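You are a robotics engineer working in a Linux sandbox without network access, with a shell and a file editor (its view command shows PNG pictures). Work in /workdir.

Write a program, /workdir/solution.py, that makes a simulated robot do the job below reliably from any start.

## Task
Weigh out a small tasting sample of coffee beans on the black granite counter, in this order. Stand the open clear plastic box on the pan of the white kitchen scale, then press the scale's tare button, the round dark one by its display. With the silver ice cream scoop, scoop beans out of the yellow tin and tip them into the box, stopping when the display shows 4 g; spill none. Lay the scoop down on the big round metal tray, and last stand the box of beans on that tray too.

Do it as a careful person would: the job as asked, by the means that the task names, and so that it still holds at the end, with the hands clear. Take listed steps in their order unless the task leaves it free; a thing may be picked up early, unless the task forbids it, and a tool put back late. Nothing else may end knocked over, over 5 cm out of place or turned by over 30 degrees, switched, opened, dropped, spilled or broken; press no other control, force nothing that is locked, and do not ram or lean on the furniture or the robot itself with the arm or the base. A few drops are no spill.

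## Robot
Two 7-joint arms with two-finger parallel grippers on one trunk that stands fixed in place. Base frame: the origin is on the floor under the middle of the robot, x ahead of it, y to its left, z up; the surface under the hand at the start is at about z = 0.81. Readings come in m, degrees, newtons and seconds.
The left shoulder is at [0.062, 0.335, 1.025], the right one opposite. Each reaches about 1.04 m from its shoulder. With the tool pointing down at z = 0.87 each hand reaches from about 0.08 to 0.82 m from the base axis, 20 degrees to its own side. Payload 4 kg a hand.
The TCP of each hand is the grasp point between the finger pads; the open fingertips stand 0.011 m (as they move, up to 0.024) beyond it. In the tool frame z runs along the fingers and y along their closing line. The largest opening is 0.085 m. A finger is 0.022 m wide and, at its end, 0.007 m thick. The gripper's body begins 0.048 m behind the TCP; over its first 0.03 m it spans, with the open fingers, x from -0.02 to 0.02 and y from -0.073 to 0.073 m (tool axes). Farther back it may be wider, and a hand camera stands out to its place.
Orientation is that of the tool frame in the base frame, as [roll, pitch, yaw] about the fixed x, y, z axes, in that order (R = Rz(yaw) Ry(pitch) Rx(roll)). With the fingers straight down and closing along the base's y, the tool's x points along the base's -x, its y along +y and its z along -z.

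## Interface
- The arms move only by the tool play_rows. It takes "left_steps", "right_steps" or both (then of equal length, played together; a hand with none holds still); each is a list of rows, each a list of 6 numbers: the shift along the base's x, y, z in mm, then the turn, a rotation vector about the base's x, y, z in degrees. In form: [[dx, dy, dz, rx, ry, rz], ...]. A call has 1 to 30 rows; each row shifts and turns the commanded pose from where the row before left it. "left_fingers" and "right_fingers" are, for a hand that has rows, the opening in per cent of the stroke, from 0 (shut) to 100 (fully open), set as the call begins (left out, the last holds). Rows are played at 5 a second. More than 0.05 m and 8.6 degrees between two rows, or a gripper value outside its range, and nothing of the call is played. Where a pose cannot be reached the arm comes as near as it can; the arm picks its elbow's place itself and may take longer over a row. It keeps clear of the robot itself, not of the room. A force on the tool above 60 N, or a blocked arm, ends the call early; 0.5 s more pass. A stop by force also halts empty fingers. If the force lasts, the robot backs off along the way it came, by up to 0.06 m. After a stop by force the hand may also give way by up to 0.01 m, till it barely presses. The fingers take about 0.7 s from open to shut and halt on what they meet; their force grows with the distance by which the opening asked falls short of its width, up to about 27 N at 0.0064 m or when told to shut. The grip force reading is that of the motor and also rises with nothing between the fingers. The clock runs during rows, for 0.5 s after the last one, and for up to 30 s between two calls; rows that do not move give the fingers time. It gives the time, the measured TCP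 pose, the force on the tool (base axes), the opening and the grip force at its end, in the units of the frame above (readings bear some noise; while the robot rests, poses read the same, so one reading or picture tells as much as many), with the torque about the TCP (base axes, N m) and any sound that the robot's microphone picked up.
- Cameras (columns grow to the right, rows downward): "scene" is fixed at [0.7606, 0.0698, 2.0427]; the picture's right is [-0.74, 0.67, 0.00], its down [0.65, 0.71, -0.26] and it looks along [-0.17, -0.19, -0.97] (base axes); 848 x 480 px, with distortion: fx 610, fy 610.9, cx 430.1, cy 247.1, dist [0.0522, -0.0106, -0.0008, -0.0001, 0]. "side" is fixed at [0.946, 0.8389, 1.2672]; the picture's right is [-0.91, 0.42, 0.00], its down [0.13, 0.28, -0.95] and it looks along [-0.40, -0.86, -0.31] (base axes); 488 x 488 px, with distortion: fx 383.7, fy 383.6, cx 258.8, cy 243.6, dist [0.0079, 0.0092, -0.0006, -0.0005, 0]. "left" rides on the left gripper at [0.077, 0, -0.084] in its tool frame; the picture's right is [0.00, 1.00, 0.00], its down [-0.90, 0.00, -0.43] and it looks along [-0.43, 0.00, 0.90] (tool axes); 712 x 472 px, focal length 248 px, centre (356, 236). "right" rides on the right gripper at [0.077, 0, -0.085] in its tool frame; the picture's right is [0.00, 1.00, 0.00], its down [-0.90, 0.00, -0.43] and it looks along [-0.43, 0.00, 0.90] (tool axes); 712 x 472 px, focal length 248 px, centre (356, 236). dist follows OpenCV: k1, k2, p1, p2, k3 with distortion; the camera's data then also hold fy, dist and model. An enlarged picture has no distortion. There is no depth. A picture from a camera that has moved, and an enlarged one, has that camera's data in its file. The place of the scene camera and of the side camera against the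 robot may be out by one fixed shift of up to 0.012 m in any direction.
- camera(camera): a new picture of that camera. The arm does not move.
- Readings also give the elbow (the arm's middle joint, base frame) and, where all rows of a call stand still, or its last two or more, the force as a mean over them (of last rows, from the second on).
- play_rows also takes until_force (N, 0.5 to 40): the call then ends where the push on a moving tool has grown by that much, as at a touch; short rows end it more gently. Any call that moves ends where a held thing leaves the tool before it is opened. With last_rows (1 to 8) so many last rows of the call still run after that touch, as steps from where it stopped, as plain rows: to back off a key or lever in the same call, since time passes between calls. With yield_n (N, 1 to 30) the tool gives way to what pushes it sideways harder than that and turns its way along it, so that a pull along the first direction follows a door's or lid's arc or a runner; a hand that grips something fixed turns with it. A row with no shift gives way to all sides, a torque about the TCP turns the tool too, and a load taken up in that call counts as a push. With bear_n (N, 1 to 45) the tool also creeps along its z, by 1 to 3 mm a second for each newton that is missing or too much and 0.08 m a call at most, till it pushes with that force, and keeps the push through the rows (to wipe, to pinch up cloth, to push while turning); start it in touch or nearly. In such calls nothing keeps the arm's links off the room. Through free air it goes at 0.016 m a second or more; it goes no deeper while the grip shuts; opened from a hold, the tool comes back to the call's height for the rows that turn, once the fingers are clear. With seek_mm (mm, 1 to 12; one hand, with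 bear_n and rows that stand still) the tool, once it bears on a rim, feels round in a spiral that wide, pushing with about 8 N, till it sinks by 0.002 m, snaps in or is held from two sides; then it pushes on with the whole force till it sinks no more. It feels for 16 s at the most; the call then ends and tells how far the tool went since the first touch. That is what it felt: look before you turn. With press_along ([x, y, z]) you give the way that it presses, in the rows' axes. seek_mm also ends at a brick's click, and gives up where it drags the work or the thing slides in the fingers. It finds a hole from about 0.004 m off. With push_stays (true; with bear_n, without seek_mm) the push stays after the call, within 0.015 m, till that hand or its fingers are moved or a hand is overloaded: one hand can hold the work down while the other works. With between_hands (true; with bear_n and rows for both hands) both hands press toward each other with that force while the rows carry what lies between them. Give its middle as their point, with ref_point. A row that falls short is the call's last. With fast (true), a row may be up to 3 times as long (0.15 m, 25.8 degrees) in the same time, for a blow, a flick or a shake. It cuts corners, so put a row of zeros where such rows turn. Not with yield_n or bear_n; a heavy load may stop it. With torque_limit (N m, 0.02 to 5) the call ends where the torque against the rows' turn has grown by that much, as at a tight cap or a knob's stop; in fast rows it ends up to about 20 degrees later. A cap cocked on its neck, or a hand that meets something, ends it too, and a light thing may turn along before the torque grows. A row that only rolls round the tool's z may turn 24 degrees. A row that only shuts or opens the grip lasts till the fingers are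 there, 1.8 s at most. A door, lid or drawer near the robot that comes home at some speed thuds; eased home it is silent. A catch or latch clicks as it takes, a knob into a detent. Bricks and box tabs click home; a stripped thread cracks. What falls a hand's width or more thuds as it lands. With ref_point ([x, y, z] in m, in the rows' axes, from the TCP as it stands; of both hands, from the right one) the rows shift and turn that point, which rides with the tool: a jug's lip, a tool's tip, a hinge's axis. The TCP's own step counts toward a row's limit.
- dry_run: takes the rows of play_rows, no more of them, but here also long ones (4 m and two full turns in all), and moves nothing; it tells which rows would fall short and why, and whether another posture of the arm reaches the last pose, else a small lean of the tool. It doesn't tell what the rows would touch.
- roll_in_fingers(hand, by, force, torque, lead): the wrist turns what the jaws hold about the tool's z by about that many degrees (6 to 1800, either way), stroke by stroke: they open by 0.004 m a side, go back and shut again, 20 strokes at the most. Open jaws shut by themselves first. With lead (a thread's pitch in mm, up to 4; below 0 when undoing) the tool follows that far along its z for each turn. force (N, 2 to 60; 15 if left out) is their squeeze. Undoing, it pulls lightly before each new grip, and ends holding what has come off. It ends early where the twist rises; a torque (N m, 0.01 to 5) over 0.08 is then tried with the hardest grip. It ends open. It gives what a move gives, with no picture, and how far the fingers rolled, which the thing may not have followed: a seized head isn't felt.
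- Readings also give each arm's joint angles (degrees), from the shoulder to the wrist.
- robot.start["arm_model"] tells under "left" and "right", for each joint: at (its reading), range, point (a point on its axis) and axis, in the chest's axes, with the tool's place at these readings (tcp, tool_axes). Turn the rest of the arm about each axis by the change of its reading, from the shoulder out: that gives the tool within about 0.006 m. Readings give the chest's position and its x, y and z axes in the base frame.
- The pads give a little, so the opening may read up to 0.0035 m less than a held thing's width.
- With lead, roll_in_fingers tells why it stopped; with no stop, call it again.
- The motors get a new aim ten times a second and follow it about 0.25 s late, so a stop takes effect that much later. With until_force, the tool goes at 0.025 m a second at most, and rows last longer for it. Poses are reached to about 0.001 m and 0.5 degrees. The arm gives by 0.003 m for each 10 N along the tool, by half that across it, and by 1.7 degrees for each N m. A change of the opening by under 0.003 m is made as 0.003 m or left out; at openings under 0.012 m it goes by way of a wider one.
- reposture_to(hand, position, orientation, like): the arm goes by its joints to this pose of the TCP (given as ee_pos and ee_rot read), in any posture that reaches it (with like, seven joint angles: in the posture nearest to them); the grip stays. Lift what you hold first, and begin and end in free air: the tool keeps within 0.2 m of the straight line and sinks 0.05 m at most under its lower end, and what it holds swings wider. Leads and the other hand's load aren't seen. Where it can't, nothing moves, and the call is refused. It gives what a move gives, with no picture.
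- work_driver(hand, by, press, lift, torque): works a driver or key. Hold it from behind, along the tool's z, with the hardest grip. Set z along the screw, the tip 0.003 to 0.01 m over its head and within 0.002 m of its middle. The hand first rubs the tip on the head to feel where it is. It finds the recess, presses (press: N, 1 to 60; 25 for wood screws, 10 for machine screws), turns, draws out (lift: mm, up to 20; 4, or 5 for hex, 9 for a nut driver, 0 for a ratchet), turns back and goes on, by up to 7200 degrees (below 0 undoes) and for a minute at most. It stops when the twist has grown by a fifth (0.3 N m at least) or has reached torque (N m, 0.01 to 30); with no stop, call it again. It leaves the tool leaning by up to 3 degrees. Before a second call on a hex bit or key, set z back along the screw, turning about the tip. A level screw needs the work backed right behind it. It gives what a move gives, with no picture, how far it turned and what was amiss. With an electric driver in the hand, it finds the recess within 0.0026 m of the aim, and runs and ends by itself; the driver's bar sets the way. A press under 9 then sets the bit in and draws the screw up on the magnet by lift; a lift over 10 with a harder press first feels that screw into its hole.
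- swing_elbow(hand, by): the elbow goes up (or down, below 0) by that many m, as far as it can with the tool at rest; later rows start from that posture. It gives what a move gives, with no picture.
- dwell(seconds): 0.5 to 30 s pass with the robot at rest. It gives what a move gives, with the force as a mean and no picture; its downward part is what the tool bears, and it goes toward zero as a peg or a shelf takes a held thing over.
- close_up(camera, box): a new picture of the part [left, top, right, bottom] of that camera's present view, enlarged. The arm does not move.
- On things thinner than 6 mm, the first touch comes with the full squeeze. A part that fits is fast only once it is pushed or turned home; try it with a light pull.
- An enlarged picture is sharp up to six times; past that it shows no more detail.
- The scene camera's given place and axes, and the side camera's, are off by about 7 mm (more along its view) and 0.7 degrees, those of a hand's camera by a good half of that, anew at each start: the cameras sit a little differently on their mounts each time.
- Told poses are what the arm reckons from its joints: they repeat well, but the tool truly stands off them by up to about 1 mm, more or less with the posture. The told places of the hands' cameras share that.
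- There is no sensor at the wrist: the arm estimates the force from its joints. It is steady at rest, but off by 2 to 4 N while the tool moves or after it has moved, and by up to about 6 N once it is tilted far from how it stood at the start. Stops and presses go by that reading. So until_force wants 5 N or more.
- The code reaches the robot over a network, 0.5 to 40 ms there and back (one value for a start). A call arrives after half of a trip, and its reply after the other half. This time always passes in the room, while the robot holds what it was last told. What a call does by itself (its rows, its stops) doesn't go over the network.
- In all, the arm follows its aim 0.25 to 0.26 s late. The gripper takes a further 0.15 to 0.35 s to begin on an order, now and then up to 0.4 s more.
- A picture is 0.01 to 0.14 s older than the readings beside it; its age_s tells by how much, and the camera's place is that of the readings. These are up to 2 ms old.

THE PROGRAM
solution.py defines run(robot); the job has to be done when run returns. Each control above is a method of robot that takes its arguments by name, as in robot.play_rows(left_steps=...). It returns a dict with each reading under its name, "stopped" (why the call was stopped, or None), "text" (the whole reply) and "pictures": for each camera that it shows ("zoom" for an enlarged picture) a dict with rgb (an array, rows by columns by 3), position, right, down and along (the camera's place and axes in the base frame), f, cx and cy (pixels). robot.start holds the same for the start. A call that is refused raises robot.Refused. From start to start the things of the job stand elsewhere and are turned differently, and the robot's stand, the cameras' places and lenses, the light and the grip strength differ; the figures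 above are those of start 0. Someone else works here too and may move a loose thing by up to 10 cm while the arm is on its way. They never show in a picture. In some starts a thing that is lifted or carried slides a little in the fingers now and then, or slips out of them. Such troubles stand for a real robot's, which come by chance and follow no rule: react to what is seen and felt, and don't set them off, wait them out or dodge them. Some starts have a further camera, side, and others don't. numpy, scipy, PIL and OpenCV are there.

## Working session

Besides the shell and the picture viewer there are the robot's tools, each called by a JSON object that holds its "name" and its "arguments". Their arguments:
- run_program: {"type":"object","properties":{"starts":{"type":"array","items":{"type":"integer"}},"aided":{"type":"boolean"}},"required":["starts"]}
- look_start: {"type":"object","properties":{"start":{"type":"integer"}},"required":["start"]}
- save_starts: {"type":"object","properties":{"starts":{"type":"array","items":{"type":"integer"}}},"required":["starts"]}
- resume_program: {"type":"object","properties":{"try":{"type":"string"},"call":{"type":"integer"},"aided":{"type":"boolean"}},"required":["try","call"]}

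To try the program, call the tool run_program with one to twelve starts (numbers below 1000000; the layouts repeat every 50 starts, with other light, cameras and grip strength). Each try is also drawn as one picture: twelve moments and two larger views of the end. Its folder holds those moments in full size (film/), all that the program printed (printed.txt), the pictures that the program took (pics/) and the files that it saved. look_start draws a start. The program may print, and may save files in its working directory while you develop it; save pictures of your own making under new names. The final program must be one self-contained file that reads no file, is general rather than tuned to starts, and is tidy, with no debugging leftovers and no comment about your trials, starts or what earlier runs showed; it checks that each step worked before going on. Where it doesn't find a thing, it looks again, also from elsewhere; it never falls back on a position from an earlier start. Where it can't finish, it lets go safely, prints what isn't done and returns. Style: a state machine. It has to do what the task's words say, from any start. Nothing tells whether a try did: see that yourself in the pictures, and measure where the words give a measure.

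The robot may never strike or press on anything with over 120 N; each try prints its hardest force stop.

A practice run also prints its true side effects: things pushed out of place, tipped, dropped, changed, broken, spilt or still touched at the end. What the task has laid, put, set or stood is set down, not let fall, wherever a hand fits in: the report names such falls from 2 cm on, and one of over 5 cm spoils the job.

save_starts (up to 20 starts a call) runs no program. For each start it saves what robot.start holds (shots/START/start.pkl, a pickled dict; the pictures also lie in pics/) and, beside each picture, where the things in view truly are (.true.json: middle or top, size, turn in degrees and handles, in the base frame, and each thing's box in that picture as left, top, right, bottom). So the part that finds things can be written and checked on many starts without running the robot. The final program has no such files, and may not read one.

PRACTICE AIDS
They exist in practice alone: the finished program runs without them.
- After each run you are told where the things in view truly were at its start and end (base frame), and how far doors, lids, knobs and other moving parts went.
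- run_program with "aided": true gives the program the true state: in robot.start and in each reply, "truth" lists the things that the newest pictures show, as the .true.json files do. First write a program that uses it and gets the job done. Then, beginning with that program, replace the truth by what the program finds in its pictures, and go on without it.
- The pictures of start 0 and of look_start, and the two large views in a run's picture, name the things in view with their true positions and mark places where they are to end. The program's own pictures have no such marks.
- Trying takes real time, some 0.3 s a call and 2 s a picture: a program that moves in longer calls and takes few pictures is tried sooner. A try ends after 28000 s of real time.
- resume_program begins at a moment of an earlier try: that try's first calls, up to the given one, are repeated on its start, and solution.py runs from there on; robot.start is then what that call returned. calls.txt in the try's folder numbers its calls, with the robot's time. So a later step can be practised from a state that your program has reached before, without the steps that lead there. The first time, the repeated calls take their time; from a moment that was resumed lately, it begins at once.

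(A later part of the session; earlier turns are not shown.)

{"name": "run_program", "arguments": {"starts": [3,16,19,22], "aided": true}}

```text
start 3: the program ran to its end; ended at 305 s after 186 calls; force stops 0; side effects: none; picture: runs/015_start3/film.png
truly, at the start (base frame, m): food box middle [0.41, -0.152, 0.84], turned -42.0 degrees; kitchen scale pan top [0.667, 0.0, 0.828], turned -90.0 degrees; kitchen scale tare button middle [0.563, -0.055, 0.829], slid to -0.0 (shut 0.0, open 0.002); ice cream scoop middle [0.673, 0.379, 0.823], turned 127.0 degrees; coffee bean tin middle [0.507, 0.388, 0.852], turned 51.0 degrees; serving tray middle [0.876, -0.364, 0.819], turned -80.0 degrees; kitchen scale middle [0.649, 0.0, 0.819], turned -90.0 degrees; lid middle [0.509, -0.4, 0.818], turned -90.0 degrees
truly, at the end (base frame, m): food box middle [0.881, -0.288, 0.844], turned 20.0 degrees; kitchen scale pan top [0.667, 0.0, 0.828], turned -90.0 degrees; kitchen scale tare button middle [0.563, -0.055, 0.829], slid to -0.0 (shut 0.0, open 0.002); ice cream scoop middle [0.785, -0.385, 0.827], turned -60.0 degrees; coffee bean tin middle [0.509, 0.382, 0.852], turned 48.0 degrees; serving tray middle [0.876, -0.364, 0.819], turned -80.0 degrees
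truly, parts that move: kitchen scale tare button slides from 0 (shut) to 2 (open) mm: -0 at the start, -0 to 1.5 on the way, -0 at the end
510 0.383 -0) err [0.6 1.2] yaw 0.0
[156 248s]   go left [455 474 960] off 0.8 mm 0.2 w 26.9 q [-107  103 -107  128   73   41  145] FORECAST OFF [ 2  6 -6  0  5  7 -5]
[158 252s]   go left [457 472 964] off 0.9 mm 0.2 w 26.9 q [-81  44 -76 100  22  61  63] FORECAST OFF [  1 -10  13   0 -14  -6  14]
[159 256s]   go left [460 476 961] off 1.0 mm 0.3 w 26.9 q [-68  65 -44  72 -19  96  -5]
[161 260s]   go left [457 472 964] off 0.2 mm 0.3 w 26.9 q [-81  43 -75 100  21  61  64]
[162 260s]   grip lean 59.1 [-56.5  -1.3  23.6] err [ 1.2  0.9 -0.4]
[162 260s]   spot tin hand (0.510 0.383 -0) err [0.9 1.4] yaw 0.0
[163 261s]   go left [ 457  472 1031] off 0.6 mm 0.1 w 26.9 q [-83  40 -80  92  18  71  64]
[163 261s] STATE check_weight cpu 27.0
[164 261s]   display scene 4
[164 261s] STATE lay_scoop cpu 27.0
[165 261s]   spot tray fixed (0.876 -0.365 0) err [ 0.5 -0.7] yaw 0.0
[166 262s]   go left [ 457  472 1031] off 0.4 mm 0.1 w 26.9 q [-82  40 -80  92  18  71  64]
[168 270s]   go left [ 756 -336  935] off 0.6 mm 0.4 w 26.9 q [ 30  77 -44  28  19  25  28]
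[169 270s]   spot tray hand (0.875 -0.363 0) err [-1.4  1. ] yaw 0.0
[170 275s]   feel left short 1.8 [-0.3, 0.2, 2.4]
[171 276s]   fingers left 60 w 51.3
[172 277s]   go left [ 756 -336  884] off 0.7 mm 0.3 w 51.3 q [ 29  81 -44  29  18  21  30]
[173 282s]   go left [ 280  710 1070] off 1.1 mm 0.4 w 51.3 q [-37  19  33  82 -10  82  40]
[174 282s]   spot scoop fixed (0.796 -0.383 -60) err [11.4  2.2] yaw 0.0
[174 282s] STATE return_tin cpu 28.9
[174 282s] STATE box_to_tray cpu 28.9
[175 287s]   go right [636   0 931] off 0.7 mm 0.2 w 34.0 q [ -2  56 -59  66  37  61  44]
[176 287s]   spot box hand (0.677 0.002 -90) err [-1.   0.1] yaw 0.0
[177 290s]   feel right short 2.0 [-0.9, 0.4, 3.9]
[178 291s]   fingers right 0 w 7.1
[179 292s]   go right [636   1 897] off 0.8 mm 0.0 w 7.1 q [ -2  58 -57  68  38  57  44]
[180 297s]   go right [ 866 -249  897] off 1.1 mm 0.2 w 7.1 q [  1  69 -33  25  35  70   6]
[181 297s]   spot tray hand (0.875 -0.364 0) err [-0.7 -0.1] yaw 0.0
[182 299s]   feel right short 1.7 [0.3, -1.8, 3.6]
[183 300s]   fingers right 40 w 34.0
[184 301s]   go right [ 866 -249  916] off 0.4 mm 0.2 w 34.0 q [  1  68 -32  22  34  72   8]
[184 301s] STATE finish cpu 30.2
[185 305s]   go right [ 280 -710 1070] off 0.8 mm 0.1 w 34.0 q [-80  20 -30  80  10  82  21]
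[186 305s]   spot tray fixed (0.877 -0.365 0) err [ 0.5 -0.7] yaw 0.0
[186 305s]   spot box fixed (0.880 -0.289 -159) err [-0.6 -0.8] yaw 1.0
Done.

start 16: the program ran to its end; ended at 354 s after 214 calls; force stops 0; side effects: none; picture: runs/015_start16/film.png
truly, at the start (base frame, m): food box middle [0.467, -0.347, 0.84], turned 153.0 degrees; kitchen scale pan top [0.638, -0.143, 0.828], turned -90.0 degrees; kitchen scale tare button middle [0.534, -0.198, 0.829], slid to -0.0 (shut 0.0, open 0.002); ice cream scoop middle [0.651, 0.386, 0.823], turned 144.0 degrees; coffee bean tin middle [0.458, 0.04, 0.852], turned 23.0 degrees; serving tray middle [0.849, -0.54, 0.819], turned -5.0 degrees; lid middle [0.48, -0.543, 0.818], turned -90.0 degrees; kitchen scale middle [0.62, -0.143, 0.819], turned -90.0 degrees
truly, at the end (base frame, m): food box middle [0.844, -0.541, 0.844], turned 40.0 degrees; kitchen scale pan top [0.638, -0.143, 0.828], turned -90.0 degrees; kitchen scale tare button middle [0.534, -0.198, 0.829], slid to -0.0 (shut 0.0, open 0.002); ice cream scoop middle [0.789, -0.472, 0.827], turned 39.0 degrees; coffee bean tin middle [0.46, 0.035, 0.852], turned 22.0 degrees; serving tray middle [0.849, -0.54, 0.819], turned -5.0 degrees; lid middle [0.48, -0.543, 0.818], turned -90.0 degrees
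truly, parts that move: kitchen scale tare button slides from 0 (shut) to 2 (open) mm: -0 at the start, -0 to 1.5 on the way, -0 at the end; counter linen top drawer slides from 0 (shut) to 424 (open) mm: 0 at the start, 0 to 0 on the way, 0 at the end; counter linen middle drawer slides from 0 (shut) to 424 (open) mm: 0 at the start, 0 to 0 on the way, 0 at the end
00s]   go right [461 -76 963] off 1.1 mm 0.3 w 27.0 q [-24  47 -37  98 -41  62   3]
[187 304s]   go right [456 -71 970] off 0.8 mm 0.3 w 27.0 q [-31  37 -61 107  -8  38  76]
[188 308s]   go right [451 -76 963] off 0.4 mm 0.2 w 27.0 q [-50  62 -80 128  51   4 145]
[190 312s]   go right [456 -71 970] off 1.2 mm 0.1 w 27.0 q [-32  38 -62 107  -7  38  75]
[191 312s]   grip lean 77.6 [-61.7  -0.1  24.7] err [-0.9  2.5 -0.5]
[191 312s]   spot tin hand (0.459 0.037 0) err [-0.6  1.7] yaw 0.0
[192 313s]   go right [ 455  -72 1040] off 1.1 mm 0.1 w 27.0 q [-35  32 -66 100 -10  50  72]
[192 313s] STATE check_weight cpu 28.8
[193 313s]   display scene 4
[193 313s] STATE lay_scoop cpu 28.9
[194 313s]   spot tray fixed (0.846 -0.540 -0) err [-2.5  0.2] yaw 0.0
[195 314s]   go right [ 456  -72 1040] off 1.3 mm 0.0 w 27.0 q [-35  32 -66 100 -10  50  72]
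[196 320s]   go right [ 746 -506  975] off 0.5 mm 0.2 w 27.0 q [-60  63 -56  69 -13  43  84]
[197 320s]   spot tray hand (0.851 -0.538 -0) err [1.9 2. ] yaw 0.0
[198 327s]   stopped stopped in row 29 (right hand): the force on the tool changed by as much as was asked; the
[198 327s]   feel right short 9.5 [0.3, -0.9, 2.7]
[199 328s]   fingers right 60 w 51.3
[200 329s]   go right [ 747 -506  894] off 1.3 mm 0.2 w 51.3 q [-60  71 -56  72 -12  36  90]
[201 332s]   go right [ 280 -710 1070] off 1.2 mm 0.2 w 51.3 q [-70  19 -14  80   4  82  26]
[202 332s]   spot scoop fixed (0.788 -0.470 39) err [-0.7  2.2] yaw -0.0
[202 332s] STATE return_tin cpu 30.6
[202 332s] STATE box_to_tray cpu 30.6
[203 336s]   go right [ 605 -142  931] off 0.7 mm 0.3 w 33.8 q [-18  44 -49  83  20  52  63]
[204 336s]   spot box hand (0.648 -0.140 93) err [2.3 5. ] yaw 2.6
[205 339s]   feel right short 0.5 [0.8, -1.3, 1.5]
[206 340s]   fingers right 0 w 6.8
[207 341s]   go right [ 607 -142  912] off 0.2 mm 0.2 w 6.8 q [-18  47 -49  82  20  52  65]
[208 346s]   go right [ 819 -508  912] off 1.1 mm 0.3 w 7.2 q [-25  66 -32  28  18  72  54]
[209 346s]   spot tray hand (0.849 -0.538 -0) err [0.2 1.9] yaw 0.0
[210 348s]   feel right short 1.4 [-0.6, -0.1, 2.6]
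[211 350s]   fingers right 40 w 33.8
[212 351s]   go right [ 819 -508  915] off 0.6 mm 0.0 w 33.8 q [-25  66 -32  28  17  72  53]
[212 351s] STATE finish cpu 31.9
[213 354s]   go right [ 280 -710 1070] off 0.4 mm 0.1 w 33.8 q [-71  19 -16  80   5  82  25]
[214 354s]   spot tray fixed (0.846 -0.540 -0) err [-2.6  0.3] yaw 0.0
[214 354s]   spot box fixed (0.842 -0.538 39) err [-1.7  3.2] yaw -1.0
Done.

start 19: the program ran to its end; ended at 294 s after 183 calls; force stops 0; side effects: none; picture: runs/015_start19/film.png
truly, at the start (base frame, m): food box middle [0.905, 0.054, 0.84], turned -178.0 degrees; kitchen scale pan top [0.752, -0.1, 0.828], turned 90.0 degrees; kitchen scale tare button middle [0.856, -0.045, 0.829], slid to -0.0 (shut 0.0, open 0.002); ice cream scoop middle [0.746, -0.406, 0.823], turned 5.0 degrees; coffee bean tin middle [0.721, -0.281, 0.852], turned -147.0 degrees; serving tray middle [0.582, 0.459, 0.819], turned -89.0 degrees; kitchen scale middle [0.77, -0.1, 0.819], turned 90.0 degrees
truly, at the end (base frame, m): food box middle [0.583, 0.461, 0.844], turned 20.0 degrees; kitchen scale pan top [0.752, -0.1, 0.828], turned 90.0 degrees; kitchen scale tare button middle [0.856, -0.045, 0.829], slid to -0.0 (shut 0.0, open 0.002); ice cream scoop middle [0.59, 0.365, 0.827], turned 20.0 degrees; coffee bean tin middle [0.717, -0.278, 0.852], turned -140.0 degrees; serving tray middle [0.582, 0.459, 0.819], turned -89.0 degrees; enamel mug middle [0.59, -0.535, 0.848], turned 90.0 degrees
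truly, parts that move: kitchen scale tare button slides from 0 (shut) to 2 (open) mm: -0 at the start, -0 to 1.3 on the way, -0 at the end
-9  22 -54]
[153 233s]   spot tray hand (0.582 0.462 -0) err [-0.2  3.3] yaw 0.0
[154 238s]   feel right short 2.5 [-4.4, -2.6, 2.1]
[155 239s]   fingers right 60 w 51.2
[156 240s]   go right [535 345 884] off 0.7 mm 0.1 w 51.2 q [ 93  72  60  66 -10  19 -57]
[158 250s]   reposture right [-61.7  17.8  -1.8  80.7   0.3  81.6  29.9] [-62.   17.8  -2.7  80.6   0.8  81.6  29.3]
[159 250s]   spot scoop fixed (0.591 0.367 21) err [1.1 1.9] yaw 1.0
[159 250s] STATE return_tin cpu 27.1
[160 254s]   go right [ 572 -228  935] off 0.8 mm 0.2 w 30.0 q [ -6  38 -30  79  20  68  34]
[161 254s]   spot tin hand (0.611 -0.253 0) err [-0.5 -1.8] yaw 0.0
[162 255s]   go right [ 574 -231  925] off 0.6 mm 0.3 w 30.0 q [ -6  38 -30  80  20  67  33]
[163 257s]   feel right short 0.7 [-0.4, -0.9, 0.1]
[164 258s]   fingers right 0 w 6.4
[165 259s]   go right [ 574 -231  901] off 1.0 mm 0.3 w 6.4 q [ -6  40 -29  82  20  63  33]
[166 261s]   go right [ 681 -257  901] off 0.6 mm 0.3 w 6.4 q [ -4  53 -27  55  22  76  42]
[167 262s]   stopped stopped in row 5 (right hand): the force on the tool changed by as much as was asked; the 
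[167 262s]   feel right short 6.0 [-1.2, -0.3, -0.3]
[168 264s]   fingers right 35 w 30.0
[169 265s]   go right [ 681 -257  936] off 1.1 mm 0.0 w 30.0 q [ -4  52 -28  52  22  81  42]
[169 265s] STATE box_to_tray cpu 27.4
[170 269s]   go right [ 280 -710 1070] off 1.1 mm 0.3 w 30.0 q [-63  18  -4  80   1  82  29]
[171 273s]   go left [699 -99 931] off 1.2 mm 0.2 w 34.0 q [ 20  65 -39  28  23  75  55]
[172 273s]   spot box hand (0.745 -0.103 -90) err [ 2.7 -2. ] yaw -0.1
[173 274s]   go left [ 703 -103  921] off 1.4 mm 0.1 w 34.0 q [ 21  67 -39  26  23  75  55]
[174 277s]   feel left short 1.7 [1.9, 0.6, 2.1]
[175 278s]   fingers left 0 w 7.2
[176 279s]   go left [ 702 -102  912] off 0.5 mm 0.0 w 7.2 q [ 20  67 -39  28  22  73  56]
[177 285s]   go left [569 498 912] off 0.8 mm 0.2 w 7.2 q [-40  64 -58  50  36 102 160]
[178 285s]   spot tray hand (0.582 0.458 -0) err [-0.1 -1.3] yaw 0.0
[179 288s]   feel left short 1.9 [0.7, -0.5, 6.0]
[180 289s]   fingers left 40 w 34.0
[181 290s]   go left [568 499 915] off 0.8 mm 0.1 w 34.0 q [-40  64 -59  49  37 103 159]
[181 290s] STATE finish cpu 28.9
[182 294s]   go left [ 280  710 1070] off 0.9 mm 0.1 w 34.0 q [-69  18 -13  80   4  82  26] FORECAST OFF [ 9 -1 13  0 -5  0  4]
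[183 294s]   spot tray fixed (0.583 0.459 -0) err [ 1.1 -0. ] yaw 0.0
[183 294s]   spot box fixed (0.585 0.459 -159) err [ 2.1 -2.1] yaw 1.0
Done.

start 22: the program ran to its end; ended at 341 s after 212 calls; force stops 0; side effects: none; picture: runs/015_start22/film.png
truly, at the start (base frame, m): food box middle [0.386, -0.313, 0.84], turned -101.0 degrees; kitchen scale pan top [0.588, -0.143, 0.828], turned -90.0 degrees; kitchen scale tare button middle [0.484, -0.198, 0.829], slid to -0.0 (shut 0.0, open 0.002); ice cream scoop middle [0.59, 0.344, 0.823], turned -25.0 degrees; coffee bean tin middle [0.76, -0.056, 0.852], turned 6.0 degrees; serving tray middle [0.781, -0.551, 0.819], turned 133.0 degrees; lid middle [0.43, -0.543, 0.818], turned -90.0 degrees; kitchen scale middle [0.57, -0.143, 0.819], turned -90.0 degrees
truly, at the end (base frame, m): food box middle [0.776, -0.553, 0.844], turned -140.0 degrees; kitchen scale pan top [0.588, -0.143, 0.828], turned -90.0 degrees; kitchen scale tare button middle [0.484, -0.198, 0.829], slid to -0.0 (shut 0.0, open 0.002); ice cream scoop middle [0.721, -0.483, 0.827], turned 40.0 degrees; coffee bean tin middle [0.759, -0.055, 0.852], turned 18.0 degrees; serving tray middle [0.781, -0.551, 0.819], turned 133.0 degrees; lid middle [0.43, -0.543, 0.818], turned -90.0 degrees
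truly, parts that move: kitchen scale tare button slides from 0 (shut) to 2 (open) mm: -0 at the start, -0 to 1.5 on the way, -0 at the end; counter linen top drawer slides from 0 (shut) to 424 (open) mm: 0 at the start, 0 to 0 on the way, 0 at the end; counter linen middle drawer slides from 0 (shut) to 424 (open) mm: 0 at the start, 0 to 0 on the way, 0 at the end
0
[180 282s]   feel right short 1.9 [3.7, 0.5, 2.3]
[181 283s]   fingers right 60 w 51.1
[182 284s]   go right [ 678 -519  884] off 0.9 mm 0.2 w 51.1 q [-74  90 -90  83  47  42  51]
[184 290s]   reposture right [-62.4  17.7  -3.4  80.9   1.2  81.2  28.8] [-62.   17.8  -2.7  80.6   0.8  81.6  29.3]
[185 290s]   spot scoop fixed (0.720 -0.483 42) err [-1.   0.2] yaw 2.0
[185 290s] STATE return_tin cpu 27.2
[186 295s]   go right [424  46 935] off 1.4 mm 0.5 w 30.0 q [  7  35 -46  95  14  46  37]
[187 295s]   spot tin hand (0.467 0.045 -0) err [ 3.  -0.3] yaw 0.0
[188 298s]   feel right short 0.5 [-1.5, 0.7, -1.2]
[189 299s]   fingers right 0 w 5.3
[190 301s]   go right [424  45 919] off 0.8 mm 0.0 w 5.3 q [  8  36 -45  97  15  42  37]
[191 304s]   go right [718 -58 919] off 0.8 mm 0.3 w 5.3 q [  5  64 -41  34  18  80  66]
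[192 306s]   feel right short 5.1 [-1.4, 0.7, 4.3]
[193 308s]   fingers right 35 w 30.0
[194 309s]   go right [718 -57 935] off 4.5 mm 0.0 w 30.0 q [  5  64 -43  32  20  82  65]
[194 309s] STATE box_to_tray cpu 27.6
[195 311s]   go right [ 638 -144  931] off 1.1 mm 0.3 w 34.1 q [  5  56 -35  45  25  91  60]
[196 311s]   spot box hand NOT SEEN
[197 313s]   go right [ 629 -200 1053] off 0.5 mm 0.1 w 34.1 q [ -6  49 -49  42  28 100  94]
[198 313s]   spot box hand NOT SEEN
[199 317s]   go right [ 280 -710 1070] off 0.6 mm 0.3 w 34.1 q [-70  19 -15  80   4  82  26]
[200 317s]   spot box fixed (0.599 -0.146 84) err [ 1.6 -1.7] yaw -5.8
[201 322s]   go right [ 557 -141  931] off 1.4 mm 0.6 w 34.1 q [ -4  39 -46  86  36  63  35]
[202 322s]   spot box hand NOT SEEN
[203 326s]   feel right short 0.9 [0.8, -0.3, 3.3]
[204 327s]   fingers right 0 w 6.7
[205 328s]   go right [ 556 -141  912] off 0.2 mm 0.0 w 6.7 q [ -3  41 -44  86  36  62  34]
[206 333s]   go right [ 751 -521  912] off 0.6 mm 0.0 w 6.7 q [-20  64 -30  28  32  86  46]
[207 333s]   spot tray hand (0.785 -0.551 0) err [4.1 0.1] yaw 0.0
[208 336s]   stopped stopped in row 10 (right hand): the force on the tool changed by as much as was asked; the
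[208 336s]   feel right short 1.6 [0.4, -0.3, 0.7]
[209 337s]   fingers right 40 w 34.1
[210 338s]   go right [ 751 -520  917] off 1.0 mm 0.1 w 34.1 q [-20  64 -32  27  33  87  46]
[210 338s] STATE finish cpu 31.6
[211 341s]   go right [ 280 -710 1070] off 0.7 mm 0.1 w 34.1 q [-76  19 -22  80   7  82  23]
[212 341s]   spot tray fixed (0.778 -0.553 0) err [-2.9 -1.8] yaw 0.0
[212 341s]   spot box fixed (0.772 -0.553 42) err [-4.   0.2] yaw 2.0
Done.
```

```bash
cd /workdir; for n in 3 16 19 22; do echo == $n; grep -v "  go " runs/015_start$n/printed.txt | cut -c1-150 | awk '/display/{s=s" "$4":"$5; d=1; next} {if(d){print "   DISPLAY" s; s=""; d=0}; print}' | sed 's/hand:/h/g; s/scene:/s/g' | grep -v "fingers\|mount"; done | head -400
```

```text
== 3
[0 0s] STATE survey cpu 0.5
[3 8s]   spot scale fixed (0.639 0.006 1) err [-10.2   5.8] yaw 1.0
[3 8s]   spot tray fixed (0.868 -0.352 0) err [-8.1 11.6] yaw 0.0
[3 8s]   spot box fixed (0.404 -0.148 139) err [-6.   3.8] yaw 0.5
[3 8s]   spot tin fixed (0.494 0.387 -0) err [-12.7  -0.5] yaw 0.0
[3 8s]   spot scoop fixed (0.658 0.380 127) err [-14.6   0.8] yaw 0.4
[3 8s]   spot lid fixed (0.505 -0.390 90) err [-3.8 10. ] yaw -0.1
[3 8s]   spot mug fixed (0.820 0.465 0) 
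[11 32s]   reposture left [-60.4  17.6  -0.3  80.9   0.   81.3  30. ] [-62.   17.8  -2.7  80.6   0.8  81.6  29.3]
[17 41s]   scale [0.9 0.2] rms [0.14, 0.32, 0.18, 0.18, 0.6, 1.16, 2.73]
[19 46s]   spot tray fixed (0.876 -0.365 0) err [ 0.4 -0.8] yaw 0.0
[19 46s]   spot box fixed (0.413 -0.153 138) err [ 2.5 -1.1] yaw -0.1
[19 46s]   spot tin fixed (0.508 0.386 -0) err [ 1.1 -2.4] yaw 0.0
[19 46s]   spot scoop fixed (0.673 0.376 127) err [ 0.4 -2.5] yaw -0.0
[19 46s]   spot lid fixed (0.512 -0.399 90) err [2.5 0.5] yaw 0.2
[19 46s] STATE box_to_scale cpu 10.1
[21 51s]   spot box hand (0.410 -0.151 138) err [-0.4  1.2] yaw -0.1
[23 54s]   feel right short 1.1 [-0.6, 0.2, 1.9]
[28 68s]   spot scale hand (0.647 0.000 0) err [-2.   0.2] yaw 0.2
[29 70s]   feel right short 3.9 [-0.6, -1.4, 5.9]
   DISPLAY sNone
[34 75s]   spot scale hand (0.648 -0.000 0) err [-1.5 -0.3] yaw 0.3
   DISPLAY h80
[35 75s] STATE tare cpu 13.3
[37 78s]   spot scale hand (0.648 -0.000 0) err [-1.4 -0.3] yaw 0.1
[39 82s]   stopped stopped in row 9 (right hand): the force on the tool changed by as much as was asked; the 
   DISPLAY s80 s0
[43 86s] STATE fetch_tin cpu 14.6
[43 86s] STATE take_scoop cpu 14.8
[43 86s] STATE turn_scoop cpu 14.9
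[46 95s]   spot scoop hand (0.674 0.378 127) err [ 1.5 -1.4] yaw -0.4
[47 98s]   feel left short 0.6 [-0.6, 0.2, 1.3]
[52 109s]   feel left short 4.9 [-1.2, 0.7, 6.3]
[54 112s] STATE take_scoop cpu 16.6
[56 116s]   spot scoop hand (0.752 0.280 -0) err [-0.5  0.9] yaw -0.2
[57 119s]   feel left short 1.4 [-0.7, 1.8, -0.8]
[58 120s] STATE dig cpu 17.5
[61 125s]   spot tin hand (0.508 0.389 -0) err [0.6 0.7] yaw 0.0
[62 128s]   feel left short 0.9 [-1.4, 0.7, -0.4]
[63 128s]   grip lean 59.1 [-56.3  -1.3  23.1] err [ 0.8  0.6 -0.2]
[63 128s]   spot tin hand (0.507 0.389 -0) err [0.3 1.1] yaw 0.0
[66 133s]   grip lean 60.0 [-55.9  -1.5  21. ] err [0.8 0.8 1.4]
[66 133s]   spot tin hand (0.510 0.385 -0) err [0.1 0.7] yaw 0.0
[69 139s]   grip lean 59.7 [-56.2  -1.2  21.1] err [1.2 0.9 1.1]
[69 139s]   spot tin hand (0.510 0.387 -0) err [0.3 1.6] yaw 0.0
[69 139s] STATE pour cpu 18.3
[72 146s]   spot box hand (0.682 0.002 -90) err [ 3.6 -0.3] yaw 0.1
   DISPLAY sNone
[76 151s]   spot scale hand (0.649 0.000 -0) err [0.1 0.2] yaw -0.0
   DISPLAY h0 h0 h0 h0 h0 h0 h0 h0 h2 h2 h2 h2 h2 h2 h2
[107 180s] STATE dig cpu 22.1
[109 184s]   spot tin hand (0.511 0.386 -0) err [0.8 0.8] yaw 0.0
[110 188s]   feel left short 1.4 [-1.0, -0.5, -0.6]
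[111 188s]   grip lean 59.2 [-56.   -1.4  23.1] err [ 1.4  0.5 -0.3]
[111 188s]   spot tin hand (0.510 0.386 -0) err [0.5 1.4] yaw 0.0
[114 192s]   grip lean 60.0 [-55.9  -1.4  21.3] err [0.9 0.6 0.5]
[114 192s]   spot tin hand (0.513 0.382 -0) err [0.5 1. ] yaw 0.0
[117 198s]   grip lean 59.5 [-55.9  -1.1  22.3] err [1.1 0.8 0.8]
[117 198s]   spot tin hand (0.509 0.383 -0) err [0.5 0.9] yaw 0.0
[117 198s] STATE pour cpu 22.9
[120 205s]   spot box hand NOT SEEN
   DISPLAY sNone
[124 210s]   spot scale hand (0.649 0.000 0) err [-0.  0.] yaw 0.0
   DISPLAY h2 h2 h2 h2 h2 h2 h2 h2 h2 h3 h3 h4 h4
[151 236s] STATE empty_scoop cpu 26.3
[153 240s]   spot tin hand (0.510 0.383 -0) err [1.4 0.7] yaw 0.0
[154 244s]   feel left short 0.8 [-1.0, 0.3, -0.8]
[155 244s]   grip lean 59.0 [-56.1  -1.2  24. ] err [ 1.1  1.1 -0.8]
[155 244s]   spot tin hand (0.510 0.383 -0) err [0.6 1.2] yaw 0.0
[162 260s]   grip lean 59.1 [-56.5  -1.3  23.6] err [ 1.2  0.9 -0.4]
[162 260s]   spot tin hand (0.510 0.383 -0) err [0.9 1.4] yaw 0.0
[163 261s] STATE check_weight cpu 27.0
   DISPLAY s4
[164 261s] STATE lay_scoop cpu 27.0
[165 261s]   spot tray fixed (0.876 -0.365 0) err [ 0.5 -0.7] yaw 0.0
[169 270s]   spot tray hand (0.875 -0.363 0) err [-1.4  1. ] yaw 0.0
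[170 275s]   feel left short 1.8 [-0.3, 0.2, 2.4]
[174 282s]   spot scoop fixed (0.796 -0.383 -60) err [11.4  2.2] yaw 0.0
[174 282s] STATE return_tin cpu 28.9
[174 282s] STATE box_to_tray cpu 28.9
[176 287s]   spot box hand (0.677 0.002 -90) err [-1.   0.1] yaw 0.0
[177 290s]   feel right short 2.0 [-0.9, 0.4, 3.9]
[181 297s]   spot tray hand (0.875 -0.364 0) err [-0.7 -0.1] yaw 0.0
[182 299s]   feel right short 1.7 [0.3, -1.8, 3.6]
[184 301s] STATE finish cpu 30.2
[186 305s]   spot tray fixed (0.877 -0.365 0) err [ 0.5 -0.7] yaw 0.0
[186 305s]   spot box fixed (0.880 -0.289 -159) err [-0.6 -0.8] yaw 1.0
Done.
== 16
[0 0s] STATE survey cpu 0.6
[1 8s]   reposture right [-60.7  17.7  -0.9  80.6   0.3  81.6  29.7] [-62.   17.8  -2.7  80.6   0.8  81.6  29.3]
[3 12s]   spot scale fixed (0.609 -0.141 0) err [-11.2   1.8] yaw 0.4
[3 12s]   spot tray fixed (0.837 -0.539 -0) err [-11.6   0.9] yaw 0.0
[3 12s]   spot box fixed (0.456 -0.346 154) err [-10.9   0.6] yaw 0.5
[3 12s]   spot tin fixed (0.446 0.042 0) err [-12.    1.9] yaw 0.0
[3 12s]   spot scoop fixed (0.639 0.391 144) err [-12.2   4.7] yaw 0.1
[3 12s]   spot lid fixed (0.474 -0.536 90) err [-6.4  6.7] yaw -0.4
[3 12s]   spot mug fixed (0.790 0.320 0) 
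[11 37s]   reposture left [-61.1  18.   -1.5  80.4   0.5  81.8  29.9] [-62.   17.8  -2.7  80.6   0.8  81.6  29.4]
[17 48s]   scale [-0.8  1.3] rms [0.18, 0.22, 0.61, 1.21, 0.21, 0.48, 0.41]
[19 52s]   spot tray fixed (0.846 -0.540 -0) err [-2.7  0.2] yaw 0.0
[19 52s]   spot box fixed (0.466 -0.346 153) err [-0.6  1.5] yaw 0.2
[19 52s]   spot tin fixed (0.457 0.040 0) err [-0.6  0.2] yaw 0.0
[19 52s]   spot scoop fixed (0.651 0.386 144) err [-0.2 -0.4] yaw -0.0
[19 52s]   spot lid fixed (0.482 -0.536 88) err [1.7 7.1] yaw -1.9
[19 52s] STATE box_to_scale cpu 10.2
[21 56s]   spot box hand (0.466 -0.346 153) err [-1.3  1.1] yaw 0.4
[22 59s]   feel right short 1.1 [0.7, 0.4, 1.8]
[26 65s]   spot scale hand (0.618 -0.141 0) err [-1.9  1.8] yaw 0.0
[27 68s]   stopped stopped in row 5 (right hand): the force on the tool changed by as much as was asked; the 
[27 68s]   feel right short 4.3 [-0.6, 0.1, 2.0]
   DISPLAY sNone
[32 72s]   spot scale hand (0.618 -0.141 0) err [-1.9  1.6] yaw 0.0
   DISPLAY h80
[33 72s] STATE tare cpu 13.4
[35 76s]   spot scale hand (0.619 -0.142 -0) err [-1.4  1. ] yaw -0.1
[37 80s]   stopped stopped in row 9 (right hand): the force on the tool changed by as much as was asked; the 
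   DISPLAY s80 s0
[41 83s] STATE fetch_tin cpu 14.7
[41 83s] STATE take_scoop cpu 15.2
[41 83s] STATE turn_scoop cpu 15.3
[44 93s]   spot scoop hand (0.652 0.387 144) err [1.4 0.9] yaw 0.4
[46 97s]   feel left short 1.4 [-0.1, 1.0, 2.0]
[48 103s]   reposture right [-61.8  17.8  -2.5  80.6   0.8  81.6  29.2] [-62.   17.8  -2.7  80.6   0.8  81.6  29.3]
[51 112s]   stopped stopped in row 21 (left hand): the force on the tool changed by as much as was asked; the 
[51 112s]   feel left short 4.7 [-0.5, 1.4, 2.8]
[53 114s] STATE take_scoop cpu 17.1
[56 123s]   spot scoop hand NOT SEEN
[59 131s]   spot scoop hand (0.505 0.210 120) err [-0.8  0.3] yaw -0.0
[62 138s]   spot scoop hand NOT SEEN
[63 142s]   feel right short 1.1 [2.9, -1.1, 0.8]
[64 143s] STATE dig cpu 19.6
[67 152s]   spot tin hand (0.456 0.041 0) err [-2.3  1.1] yaw 0.0
[68 156s]   feel right short 0.6 [0.8, 0.3, 0.4]
[69 156s]   grip lean 59.7 [-52.1  -0.2  20.7] err [-1.3  0.2  2. ]
[69 156s]   spot tin hand (0.456 0.041 0) err [-2.   0.9] yaw 0.0
[72 161s]   grip lean 63.0 [-54.4   0.1  21.9] err [-0.5  1.  -0. ]
[72 161s]   spot tin hand (0.459 0.040 0) err [-1.8  0.8] yaw 0.0
[75 167s]   grip lean 62.7 [-53.    0.2  21.1] err [-1.4  0.1  1.9]
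[75 167s]   spot tin hand (0.459 0.040 0) err [-1.8  0.7] yaw 0.0
[75 167s] STATE pour cpu 20.5
[78 173s]   spot box hand (0.647 -0.142 87) err [-0.4  3. ] yaw -3.1
   DISPLAY sNone
[82 180s]   spot scale hand (0.620 -0.138 -0) err [0.3 5.2] yaw -0.4
   DISPLAY h0 h0 h0 h0 h0 h0 h0 h2 h3 h3 h3 h3 h3 h3 h3 h3 h3 h3 h3 h4
[123 218s] STATE empty_scoop cpu 24.5
[125 221s]   spot tin hand (0.459 0.040 0) err [-1.6  1.1] yaw 0.0
[126 225s]   feel right short 1.1 [-1.4, 0.7, -0.2]
[127 225s]   grip lean 65.5 [-54.7   0.4  22.3] err [-1.3  0.6 -0.2]
[127 225s]   spot tin hand (0.459 0.040 0) err [-1.9  0.8] yaw 0.0
[134 241s]   grip lean 67.7 [-58.1   0.1  25.3] err [-0.8  2.3 -0.1]
[134 241s]   spot tin hand (0.456 0.037 0) err [-0.6  1.3] yaw 0.0
[135 242s] STATE check_weight cpu 25.2
   DISPLAY s3
[136 242s] STATE dig cpu 25.3
[138 244s]   spot tin hand (0.456 0.038 0) err [-0.6  1.6] yaw 0.0
[139 247s]   feel right short 1.0 [1.8, -1.2, 1.8]
[140 247s]   grip lean 70.5 [-59.7  -0.   25.5] err [-0.8  2.7 -1. ]
[140 247s]   spot tin hand (0.457 0.038 0) err [-0.2  1.8] yaw 0.0
[143 252s]   grip lean 71.1 [-57.2   0.2  23. ] err [-0.5  2.1  1.5]
[143 252s]   spot tin hand (0.456 0.041 0) err [-0.6  1.7] yaw 0.0
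[146 258s]   grip lean 69.9 [-57.7   0.3  23.8] err [-0.8  2.4  2. ]
[146 258s]   spot tin hand (0.457 0.041 0) err [-0.4  1.7] yaw 0.0
[146 258s] STATE pour cpu 26.0
[149 263s]   spot box hand NOT SEEN
   DISPLAY s3 s3 s3 s3 s3 s3 s3 s3 s3 s3 s3 s3 s3 s4 s4
[180 290s] STATE empty_scoop cpu 28.1
[182 293s]   spot tin hand (0.456 0.041 0) err [-0.9  1.5] yaw 0.0
[183 297s]   feel right short 0.3 [2.7, 0.2, 2.6]
[184 297s]   grip lean 74.6 [-62.4   0.3  26.4] err [-0.7  3.4 -3.2]
[184 297s]   spot tin hand (0.456 0.036 0) err [-1.1 -0.3] yaw 0.0
[191 312s]   grip lean 77.6 [-61.7  -0.1  24.7] err [-0.9  2.5 -0.5]
[191 312s]   spot tin hand (0.459 0.037 0) err [-0.6  1.7] yaw 0.0
[192 313s] STATE check_weight cpu 28.8
   DISPLAY s4
[193 313s] STATE lay_scoop cpu 28.9
[194 313s]   spot tray fixed (0.846 -0.540 -0) err [-2.5  0.2] yaw 0.0
[197 320s]   spot tray hand (0.851 -0.538 -0) err [1.9 2. ] yaw 0.0
[198 327s]   stopped stopped in row 29 (right hand): the force on the tool changed by as much as was asked; the
[198 327s]   feel right short 9.5 [0.3, -0.9, 2.7]
[202 332s]   spot scoop fixed (0.788 -0.470 39) err [-0.7  2.2] yaw -0.0
[202 332s] STATE return_tin cpu 30.6
[202 332s] STATE box_to_tray cpu 30.6
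[204 336s]   spot box hand (0.648 -0.140 93) err [2.3 5. ] yaw 2.6
[205 339s]   feel right short 0.5 [0.8, -1.3, 1.5]
[209 346s]   spot tray hand (0.849 -0.538 -0) err [0.2 1.9] yaw 0.0
[210 348s]   feel right short 1.4 [-0.6, -0.1, 2.6]
[212 351s] STATE finish cpu 31.9
[214 354s]   spot tray fixed (0.846 -0.540 -0) err [-2.6  0.3] yaw 0.0
[214 354s]   spot box fixed (0.842 -0.538 39) err [-1.7  3.2] yaw -1.0
Done.
== 19
[0 0s] STATE survey cpu 0.7
[3 8s]   spot scale fixed (0.781 -0.098 180) err [11.1  2.1] yaw -0.0
[3 8s]   spot tray fixed (0.595 0.458 -0) err [13.2 -1.2] yaw 0.0
[3 8s]   spot box fixed (0.915 0.055 2) err [10.1  1.4] yaw 0.4
[3 8s]   spot tin fixed (0.732 -0.277 0) err [10.9  3.8] yaw 0.0
[3 8s]   spot scoop fixed (0.756 -0.403 5) err [10.4  3.3] yaw -0.1
[3 8s]   spot lid fixed (0.921 0.298 89) 
[3 8s]   spot mug fixed (0.600 -0.550 0) err [ 10. -15.] yaw 0.0
[17 40s]   scale [-0.7  0.7] rms [0.06, 0.52, 0.73, 1.06, 0.18, 0.36, 0.57]
[18 46s]   reposture right [-61.3  17.8  -1.4  80.6   0.1  81.6  29.8] [-62.   17.8  -2.7  80.6   0.8  81.6  29.3]
[19 46s]   spot tray fixed (0.583 0.459 -0) err [ 1.1 -0.1] yaw 0.0
[19 46s]   spot box fixed (0.904 0.054 2) err [-1.5 -0.3] yaw 0.3
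[19 46s]   spot tin fixed (0.719 -0.280 0) err [-2.   0.9] yaw 0.0
[19 46s]   spot scoop fixed (0.744 -0.406 5) err [-2.3 -0.1] yaw 0.0
[19 46s]   spot lid fixed (0.909 0.297 89) err [-1.  -2.6] yaw -0.7
[19 46s] STATE box_to_scale cpu 10.5
[23 54s]   spot box hand (0.904 0.055 2) err [-1.1  0.8] yaw 0.0
[24 56s]   feel left short 1.2 [-0.4, 3.0, 1.6]
[28 64s]   spot scale hand (0.771 -0.100 180) err [1.3 0.1] yaw -0.5
[29 66s]   feel left short 5.3 [0.4, -0.4, 6.6]
   DISPLAY s80
[32 69s] STATE tare cpu 12.1
[34 74s]   reposture left [-61.8  17.6  -2.4  80.9   0.7  81.2  29.4] [-62.   17.8  -2.7  80.6   0.8  81.6  29.3]
[38 81s]   spot scale hand (0.768 -0.099 180) err [-2.1  1.4] yaw -0.3
[40 85s]   stopped stopped in row 9 (right hand): the force on the tool changed by as much as was asked; the 
   DISPLAY sNone
[44 89s]   spot scale hand (0.769 -0.099 180) err [-1.3  1. ] yaw -0.1
   DISPLAY h0
[45 89s] STATE fetch_tin cpu 15.4
[47 93s]   spot tin hand (0.719 -0.279 0) err [-2.4  2.2] yaw 0.0
[48 96s]   feel right short 0.6 [-1.3, 0.2, 1.0]
[52 102s]   stopped stopped in row 5 (right hand): the force on the tool changed by as much as was asked; the 
[52 102s]   feel right short 5.7 [-1.0, -1.4, 1.6]
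[54 104s] STATE take_scoop cpu 17.1
[56 108s]   spot scoop hand (0.744 -0.407 6) err [-2.3 -0.5] yaw 1.1
[57 110s]   feel right short 0.7 [-3.2, -2.2, -0.1]
[58 112s] STATE dig cpu 17.9
[61 116s]   spot tin hand (0.605 -0.245 0) err [-1.9  0.8] yaw 0.0
[62 120s]   feel right short 1.0 [-2.0, -1.0, -0.1]
[63 120s]   grip lean 60.5 [-55.8   1.4  21.2] err [-1.2 -0.7  2.5]
[63 120s]   spot tin hand (0.605 -0.246 0) err [-2.1 -0.2] yaw 0.0
[66 124s]   grip lean 61.0 [-55.7   1.5  20.9] err [-1.3 -0.4  2.9]
[66 124s]   spot tin hand (0.608 -0.247 0) err [-2.3 -0.2] yaw 0.0
[69 131s]   grip lean 60.2 [-55.3   1.2  21.1] err [-1.5 -0.1  3. ]
[69 131s]   spot tin hand (0.607 -0.247 0) err [-1.6 -0. ] yaw 0.0
[69 131s] STATE pour cpu 18.7
[72 136s]   spot box hand NOT SEEN
   DISPLAY h0 h0 h0 h0 hNone s0 s2 s2 s2 s2 s2 s2 s3 s3 s3 s3 s3 s3 s3 s3 s3
[114 172s] STATE dig cpu 21.7
[116 175s]   spot tin hand (0.608 -0.246 0) err [-1.2  1. ] yaw 0.0
[117 178s]   feel right short 1.5 [-0.9, -0.9, -0.1]
[118 178s]   grip lean 60.3 [-55.6   1.7  21.3] err [-1.3 -0.   2.9]
[118 178s]   spot tin hand (0.607 -0.246 0) err [-1.6  0.7] yaw 0.0
[121 183s]   grip lean 60.5 [-56.    1.8  21.6] err [-1.2  0.1  2.1]
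[121 183s]   spot tin hand (0.610 -0.251 0) err [-2.4  1.4] yaw 0.0
[124 189s]   grip lean 59.5 [-55.3   1.9  22.1] err [-1.8  0.   2.3]
[124 189s]   spot tin hand (0.610 -0.250 0) err [-2.4  1.5] yaw 0.0
[124 189s] STATE pour cpu 22.5
[127 195s]   spot box hand NOT SEEN
   DISPLAY s3 s3 s4 s4
[136 203s] STATE empty_scoop cpu 24.8
[138 206s]   spot tin hand (0.610 -0.250 0) err [-1.6  1.1] yaw 0.0
[139 209s]   feel right short 1.1 [-2.0, -1.1, -0.7]
[140 209s]   grip lean 59.7 [-55.9   1.8  21.6] err [-1.9 -0.5  2.1]
[140 209s]   spot tin hand (0.610 -0.250 0) err [-2.   0.8] yaw 0.0
[147 225s]   grip lean 59.7 [-55.6   1.7  21.7] err [-2.1  0.1  2.6]
[147 225s]   spot tin hand (0.610 -0.250 0) err [-2.4  0.7] yaw 0.0
[148 226s] STATE check_weight cpu 25.4
   DISPLAY s4
[149 226s] STATE lay_scoop cpu 25.5
[150 226s]   spot tray fixed (0.583 0.459 -0) err [ 1.1 -0.2] yaw 0.0
[153 233s]   spot tray hand (0.582 0.462 -0) err [-0.2  3.3] yaw 0.0
[154 238s]   feel right short 2.5 [-4.4, -2.6, 2.1]
[158 250s]   reposture right [-61.7  17.8  -1.8  80.7   0.3  81.6  29.9] [-62.   17.8  -2.7  80.6   0.8  81.6  29.3]
[159 250s]   spot scoop fixed (0.591 0.367 21) err [1.1 1.9] yaw 1.0
[159 250s] STATE return_tin cpu 27.1
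[161 254s]   spot tin hand (0.611 -0.253 0) err [-0.5 -1.8] yaw 0.0
[163 257s]   feel right short 0.7 [-0.4, -0.9, 0.1]
[167 262s]   stopped stopped in row 5 (right hand): the force on the tool changed by as much as was asked; the 
[167 262s]   feel right short 6.0 [-1.2, -0.3, -0.3]
[169 265s] STATE box_to_tray cpu 27.4
[172 273s]   spot box hand (0.745 -0.103 -90) err [ 2.7 -2. ] yaw -0.1
[174 277s]   feel left short 1.7 [1.9, 0.6, 2.1]
[178 285s]   spot tray hand (0.582 0.458 -0) err [-0.1 -1.3] yaw 0.0
[179 288s]   feel left short 1.9 [0.7, -0.5, 6.0]
[181 290s] STATE finish cpu 28.9
[183 294s]   spot tray fixed (0.583 0.459 -0) err [ 1.1 -0. ] yaw 0.0
[183 294s]   spot box fixed (0.585 0.459 -159) err [ 2.1 -2.1] yaw 1.0
Done.
== 22
[0 0s] STATE survey cpu 0.5
[3 8s]   spot scale fixed (0.576 -0.151 0) err [ 5.9 -7.7] yaw 0.2
[3 8s]   spot tray fixed (0.791 -0.560 0) err [10.4 -8.7] yaw 0.0
[3 8s]   spot box fixed (0.391 -0.323 79) err [ 5.1 -9.7] yaw -0.2
[3 8s]   spot tin fixed (0.768 -0.062 -0) err [ 7.6 -6. ] yaw 0.0
[3 8s]   spot scoop fixed (0.595 0.340 -25) err [ 5.4 -4.5] yaw 0.2
[3 8s]   spot lid fixed (0.435 -0.553 90) err [  4.9 -10.4] yaw -0.1
[3 8s]   spot mug fixed (0.740 0.305 0) 
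[11 33s]   reposture left [-60.4  17.8  -0.6  80.6   0.4  81.7  29.8] [-62.   17.8  -2.7  80.6   0.8  81.6  29.3]
[17 42s]   scale [-1.6 -0.8] rms [0.16, 0.19, 0.15, 0.23, 2.18, 0.33, 2.0]
[19 46s]   spot tray fixed (0.778 -0.553 0) err [-3.  -1.8] yaw 0.0
[19 46s]   spot box fixed (0.384 -0.314 78) err [-1.6 -1.1] yaw -0.6
[19 46s]   spot tin fixed (0.758 -0.058 -0) err [-1.6 -1.5] yaw 0.0
[19 46s]   spot scoop fixed (0.588 0.342 -25) err [-2.3 -2.4] yaw -0.0
[19 46s]   spot lid fixed (0.430 -0.541 86) err [0.1 1.8] yaw -3.8
[19 46s] STATE box_to_scale cpu 10.1
[21 51s]   spot box hand (0.389 -0.314 79) err [ 2.6 -1.3] yaw -0.3
[23 54s]   feel right short 0.5 [0.4, -0.1, 0.6]
[27 59s]   spot scale hand (0.573 -0.143 -0) err [3.  0.1] yaw -0.0
[28 62s]   stopped stopped in row 5 (right hand): the force on the tool changed by as much as was asked; the 
[28 62s]   feel right short 5.1 [-1.4, -0.6, 1.2]
   DISPLAY s80
[31 64s] STATE tare cpu 11.5
[33 67s]   spot scale hand (0.573 -0.142 0) err [2.6 1.2] yaw 0.2
[35 71s]   stopped stopped in row 9 (right hand): the force on the tool changed by as much as was asked; the 
   DISPLAY s80 s0
[39 74s] STATE fetch_tin cpu 12.8
[41 79s]   spot tin hand (0.762 -0.058 -0) err [ 1.9 -1.8] yaw 0.0
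[43 82s]   feel right short 1.2 [1.2, -0.2, 0.7]
[47 93s]   stopped stopped in row 21 (right hand): the force on the tool changed by as much as was asked; the
[47 93s]   feel right short 4.4 [0.6, 0.1, -0.4]
[49 95s] STATE take_scoop cpu 15.7
[49 95s] STATE turn_scoop cpu 15.8
[52 103s]   spot scoop hand (0.588 0.344 -26) err [-1.8 -0.2] yaw -0.7
[54 106s]   feel left short 0.4 [-1.0, 0.6, 1.5]
[58 116s]   stopped stopped in row 21 (left hand): the force on the tool changed by as much as was asked; the 
[58 116s]   feel left short 5.2 [-1.6, 1.9, 2.5]
[60 118s] STATE take_scoop cpu 17.6
[63 130s]   spot scoop hand (0.506 0.210 0) err [-0.9 -0.9] yaw 0.3
[64 134s]   feel right short 1.1 [6.0, -1.9, -1.4]
[65 136s] STATE dig cpu 18.4
[68 142s]   spot tin hand (0.471 0.039 -0) err [2.9 1. ] yaw 0.0
[69 146s]   feel right short 1.6 [0.0, 1.6, -1.9]
[70 146s]   grip lean 59.9 [-56.    2.1  21.1] err [ 2.2 -0.1  1.3]
[70 146s]   spot tin hand (0.471 0.039 -0) err [2.7 1.4] yaw 0.0
[73 151s]   grip lean 60.5 [-56.3   2.4  20.2] err [2.6 1.3 1.1]
[73 151s]   spot tin hand (0.471 0.045 -0) err [2.6 0.1] yaw 0.0
[76 158s]   grip lean 59.4 [-55.4   2.9  20.1] err [2.4 0.6 2.5]
[76 158s]   spot tin hand (0.470 0.044 -0) err [ 3.8 -0.1] yaw 0.0
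[76 158s] STATE pour cpu 19.3
[79 163s]   spot box hand NOT SEEN
   DISPLAY s0 s0 s0 s0 s0 s0 s0 s2 s2 s2 s2 s3 s3 s3 s3 s3 s3
[114 192s] STATE dig cpu 21.6
[116 195s]   spot tin hand (0.469 0.045 -0) err [3.1 0.5] yaw 0.0
[117 199s]   feel right short 1.3 [0.6, 0.8, -1.3]
[118 199s]   grip lean 58.9 [-56.    2.9  22. ] err [2.8 0.6 1.3]
[118 199s]   spot tin hand (0.470 0.044 -0) err [ 3.9 -0.2] yaw 0.0
[121 204s]   grip lean 59.7 [-55.6   2.4  20.1] err [3.  0.7 1.3]
[121 204s]   spot tin hand (0.468 0.048 -0) err [ 2.5 -0.3] yaw 0.0
[124 210s]   grip lean 59.4 [-56.    2.7  20.1] err [2.3 1.  2.6]
[124 210s]   spot tin hand (0.467 0.045 -0) err [3.4 0.1] yaw 0.0
[124 210s] STATE pour cpu 22.4
[127 215s]   spot box hand NOT SEEN
   DISPLAY s3 s3 s3 s3 s3 s3 s3 s3 s3 s3 s3 s3 s3 s3 s3 s4 s4
[162 245s] STATE empty_scoop cpu 24.6
[164 248s]   spot tin hand (0.467 0.046 -0) err [2.7 0.5] yaw 0.0
[165 251s]   feel right short 0.9 [0.0, 1.1, -0.4]
[166 251s]   grip lean 59.2 [-56.2   2.6  20.8] err [2.3 1.1 1.5]
[166 251s]   spot tin hand (0.467 0.045 -0) err [3.2 0.4] yaw 0.0
[173 268s]   grip lean 58.5 [-56.    2.3  23. ] err [2.4 0.6 0.9]
[173 268s]   spot tin hand (0.467 0.046 -0) err [3.3 0.9] yaw 0.0
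[174 270s] STATE check_weight cpu 25.4
   DISPLAY s4
[175 270s] STATE lay_scoop cpu 25.4
[176 270s]   spot tray fixed (0.778 -0.553 0) err [-3.  -1.9] yaw 0.0
[179 277s]   spot tray hand (0.784 -0.553 0) err [ 3.4 -1.8] yaw 0.0
[180 282s]   feel right short 1.9 [3.7, 0.5, 2.3]
[184 290s]   reposture right [-62.4  17.7  -3.4  80.9   1.2  81.2  28.8] [-62.   17.8  -2.7  80.6   0.8  81.6  29.3]
[185 290s]   spot scoop fixed (0.720 -0.483 42) err [-1.   0.2] yaw 2.0
[185 290s] STATE return_tin cpu 27.2
[187 295s]   spot tin hand (0.467 0.045 -0) err [ 3.  -0.3] yaw 0.0
[188 298s]   feel right short 0.5 [-1.5, 0.7, -1.2]
[192 306s]   feel right short 5.1 [-1.4, 0.7, 4.3]
[194 309s] STATE box_to_tray cpu 27.6
[196 311s]   spot box hand NOT SEEN
[198 313s]   spot box hand NOT SEEN
[200 317s]   spot box fixed (0.599 -0.146 84) err [ 1.6 -1.7] yaw -5.8
[202 322s]   spot box hand NOT SEEN
[203 326s]   feel right short 0.9 [0.8, -0.3, 3.3]
[207 333s]   spot tray hand (0.785 -0.551 0) err [4.1 0.1] yaw 0.0
[208 336s]   stopped stopped in row 10 (right hand): the force on the tool changed by as much as was asked; the
[208 336s]   feel right short 1.6 [0.4, -0.3, 0.7]
[210 338s] STATE finish cpu 31.6
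[212 341s]   spot tray fixed (0.778 -0.553 0) err [-2.9 -1.8] yaw 0.0
[212 341s]   spot box fixed (0.772 -0.553 42) err [-4.   0.2] yaw 2.0
Done.
```

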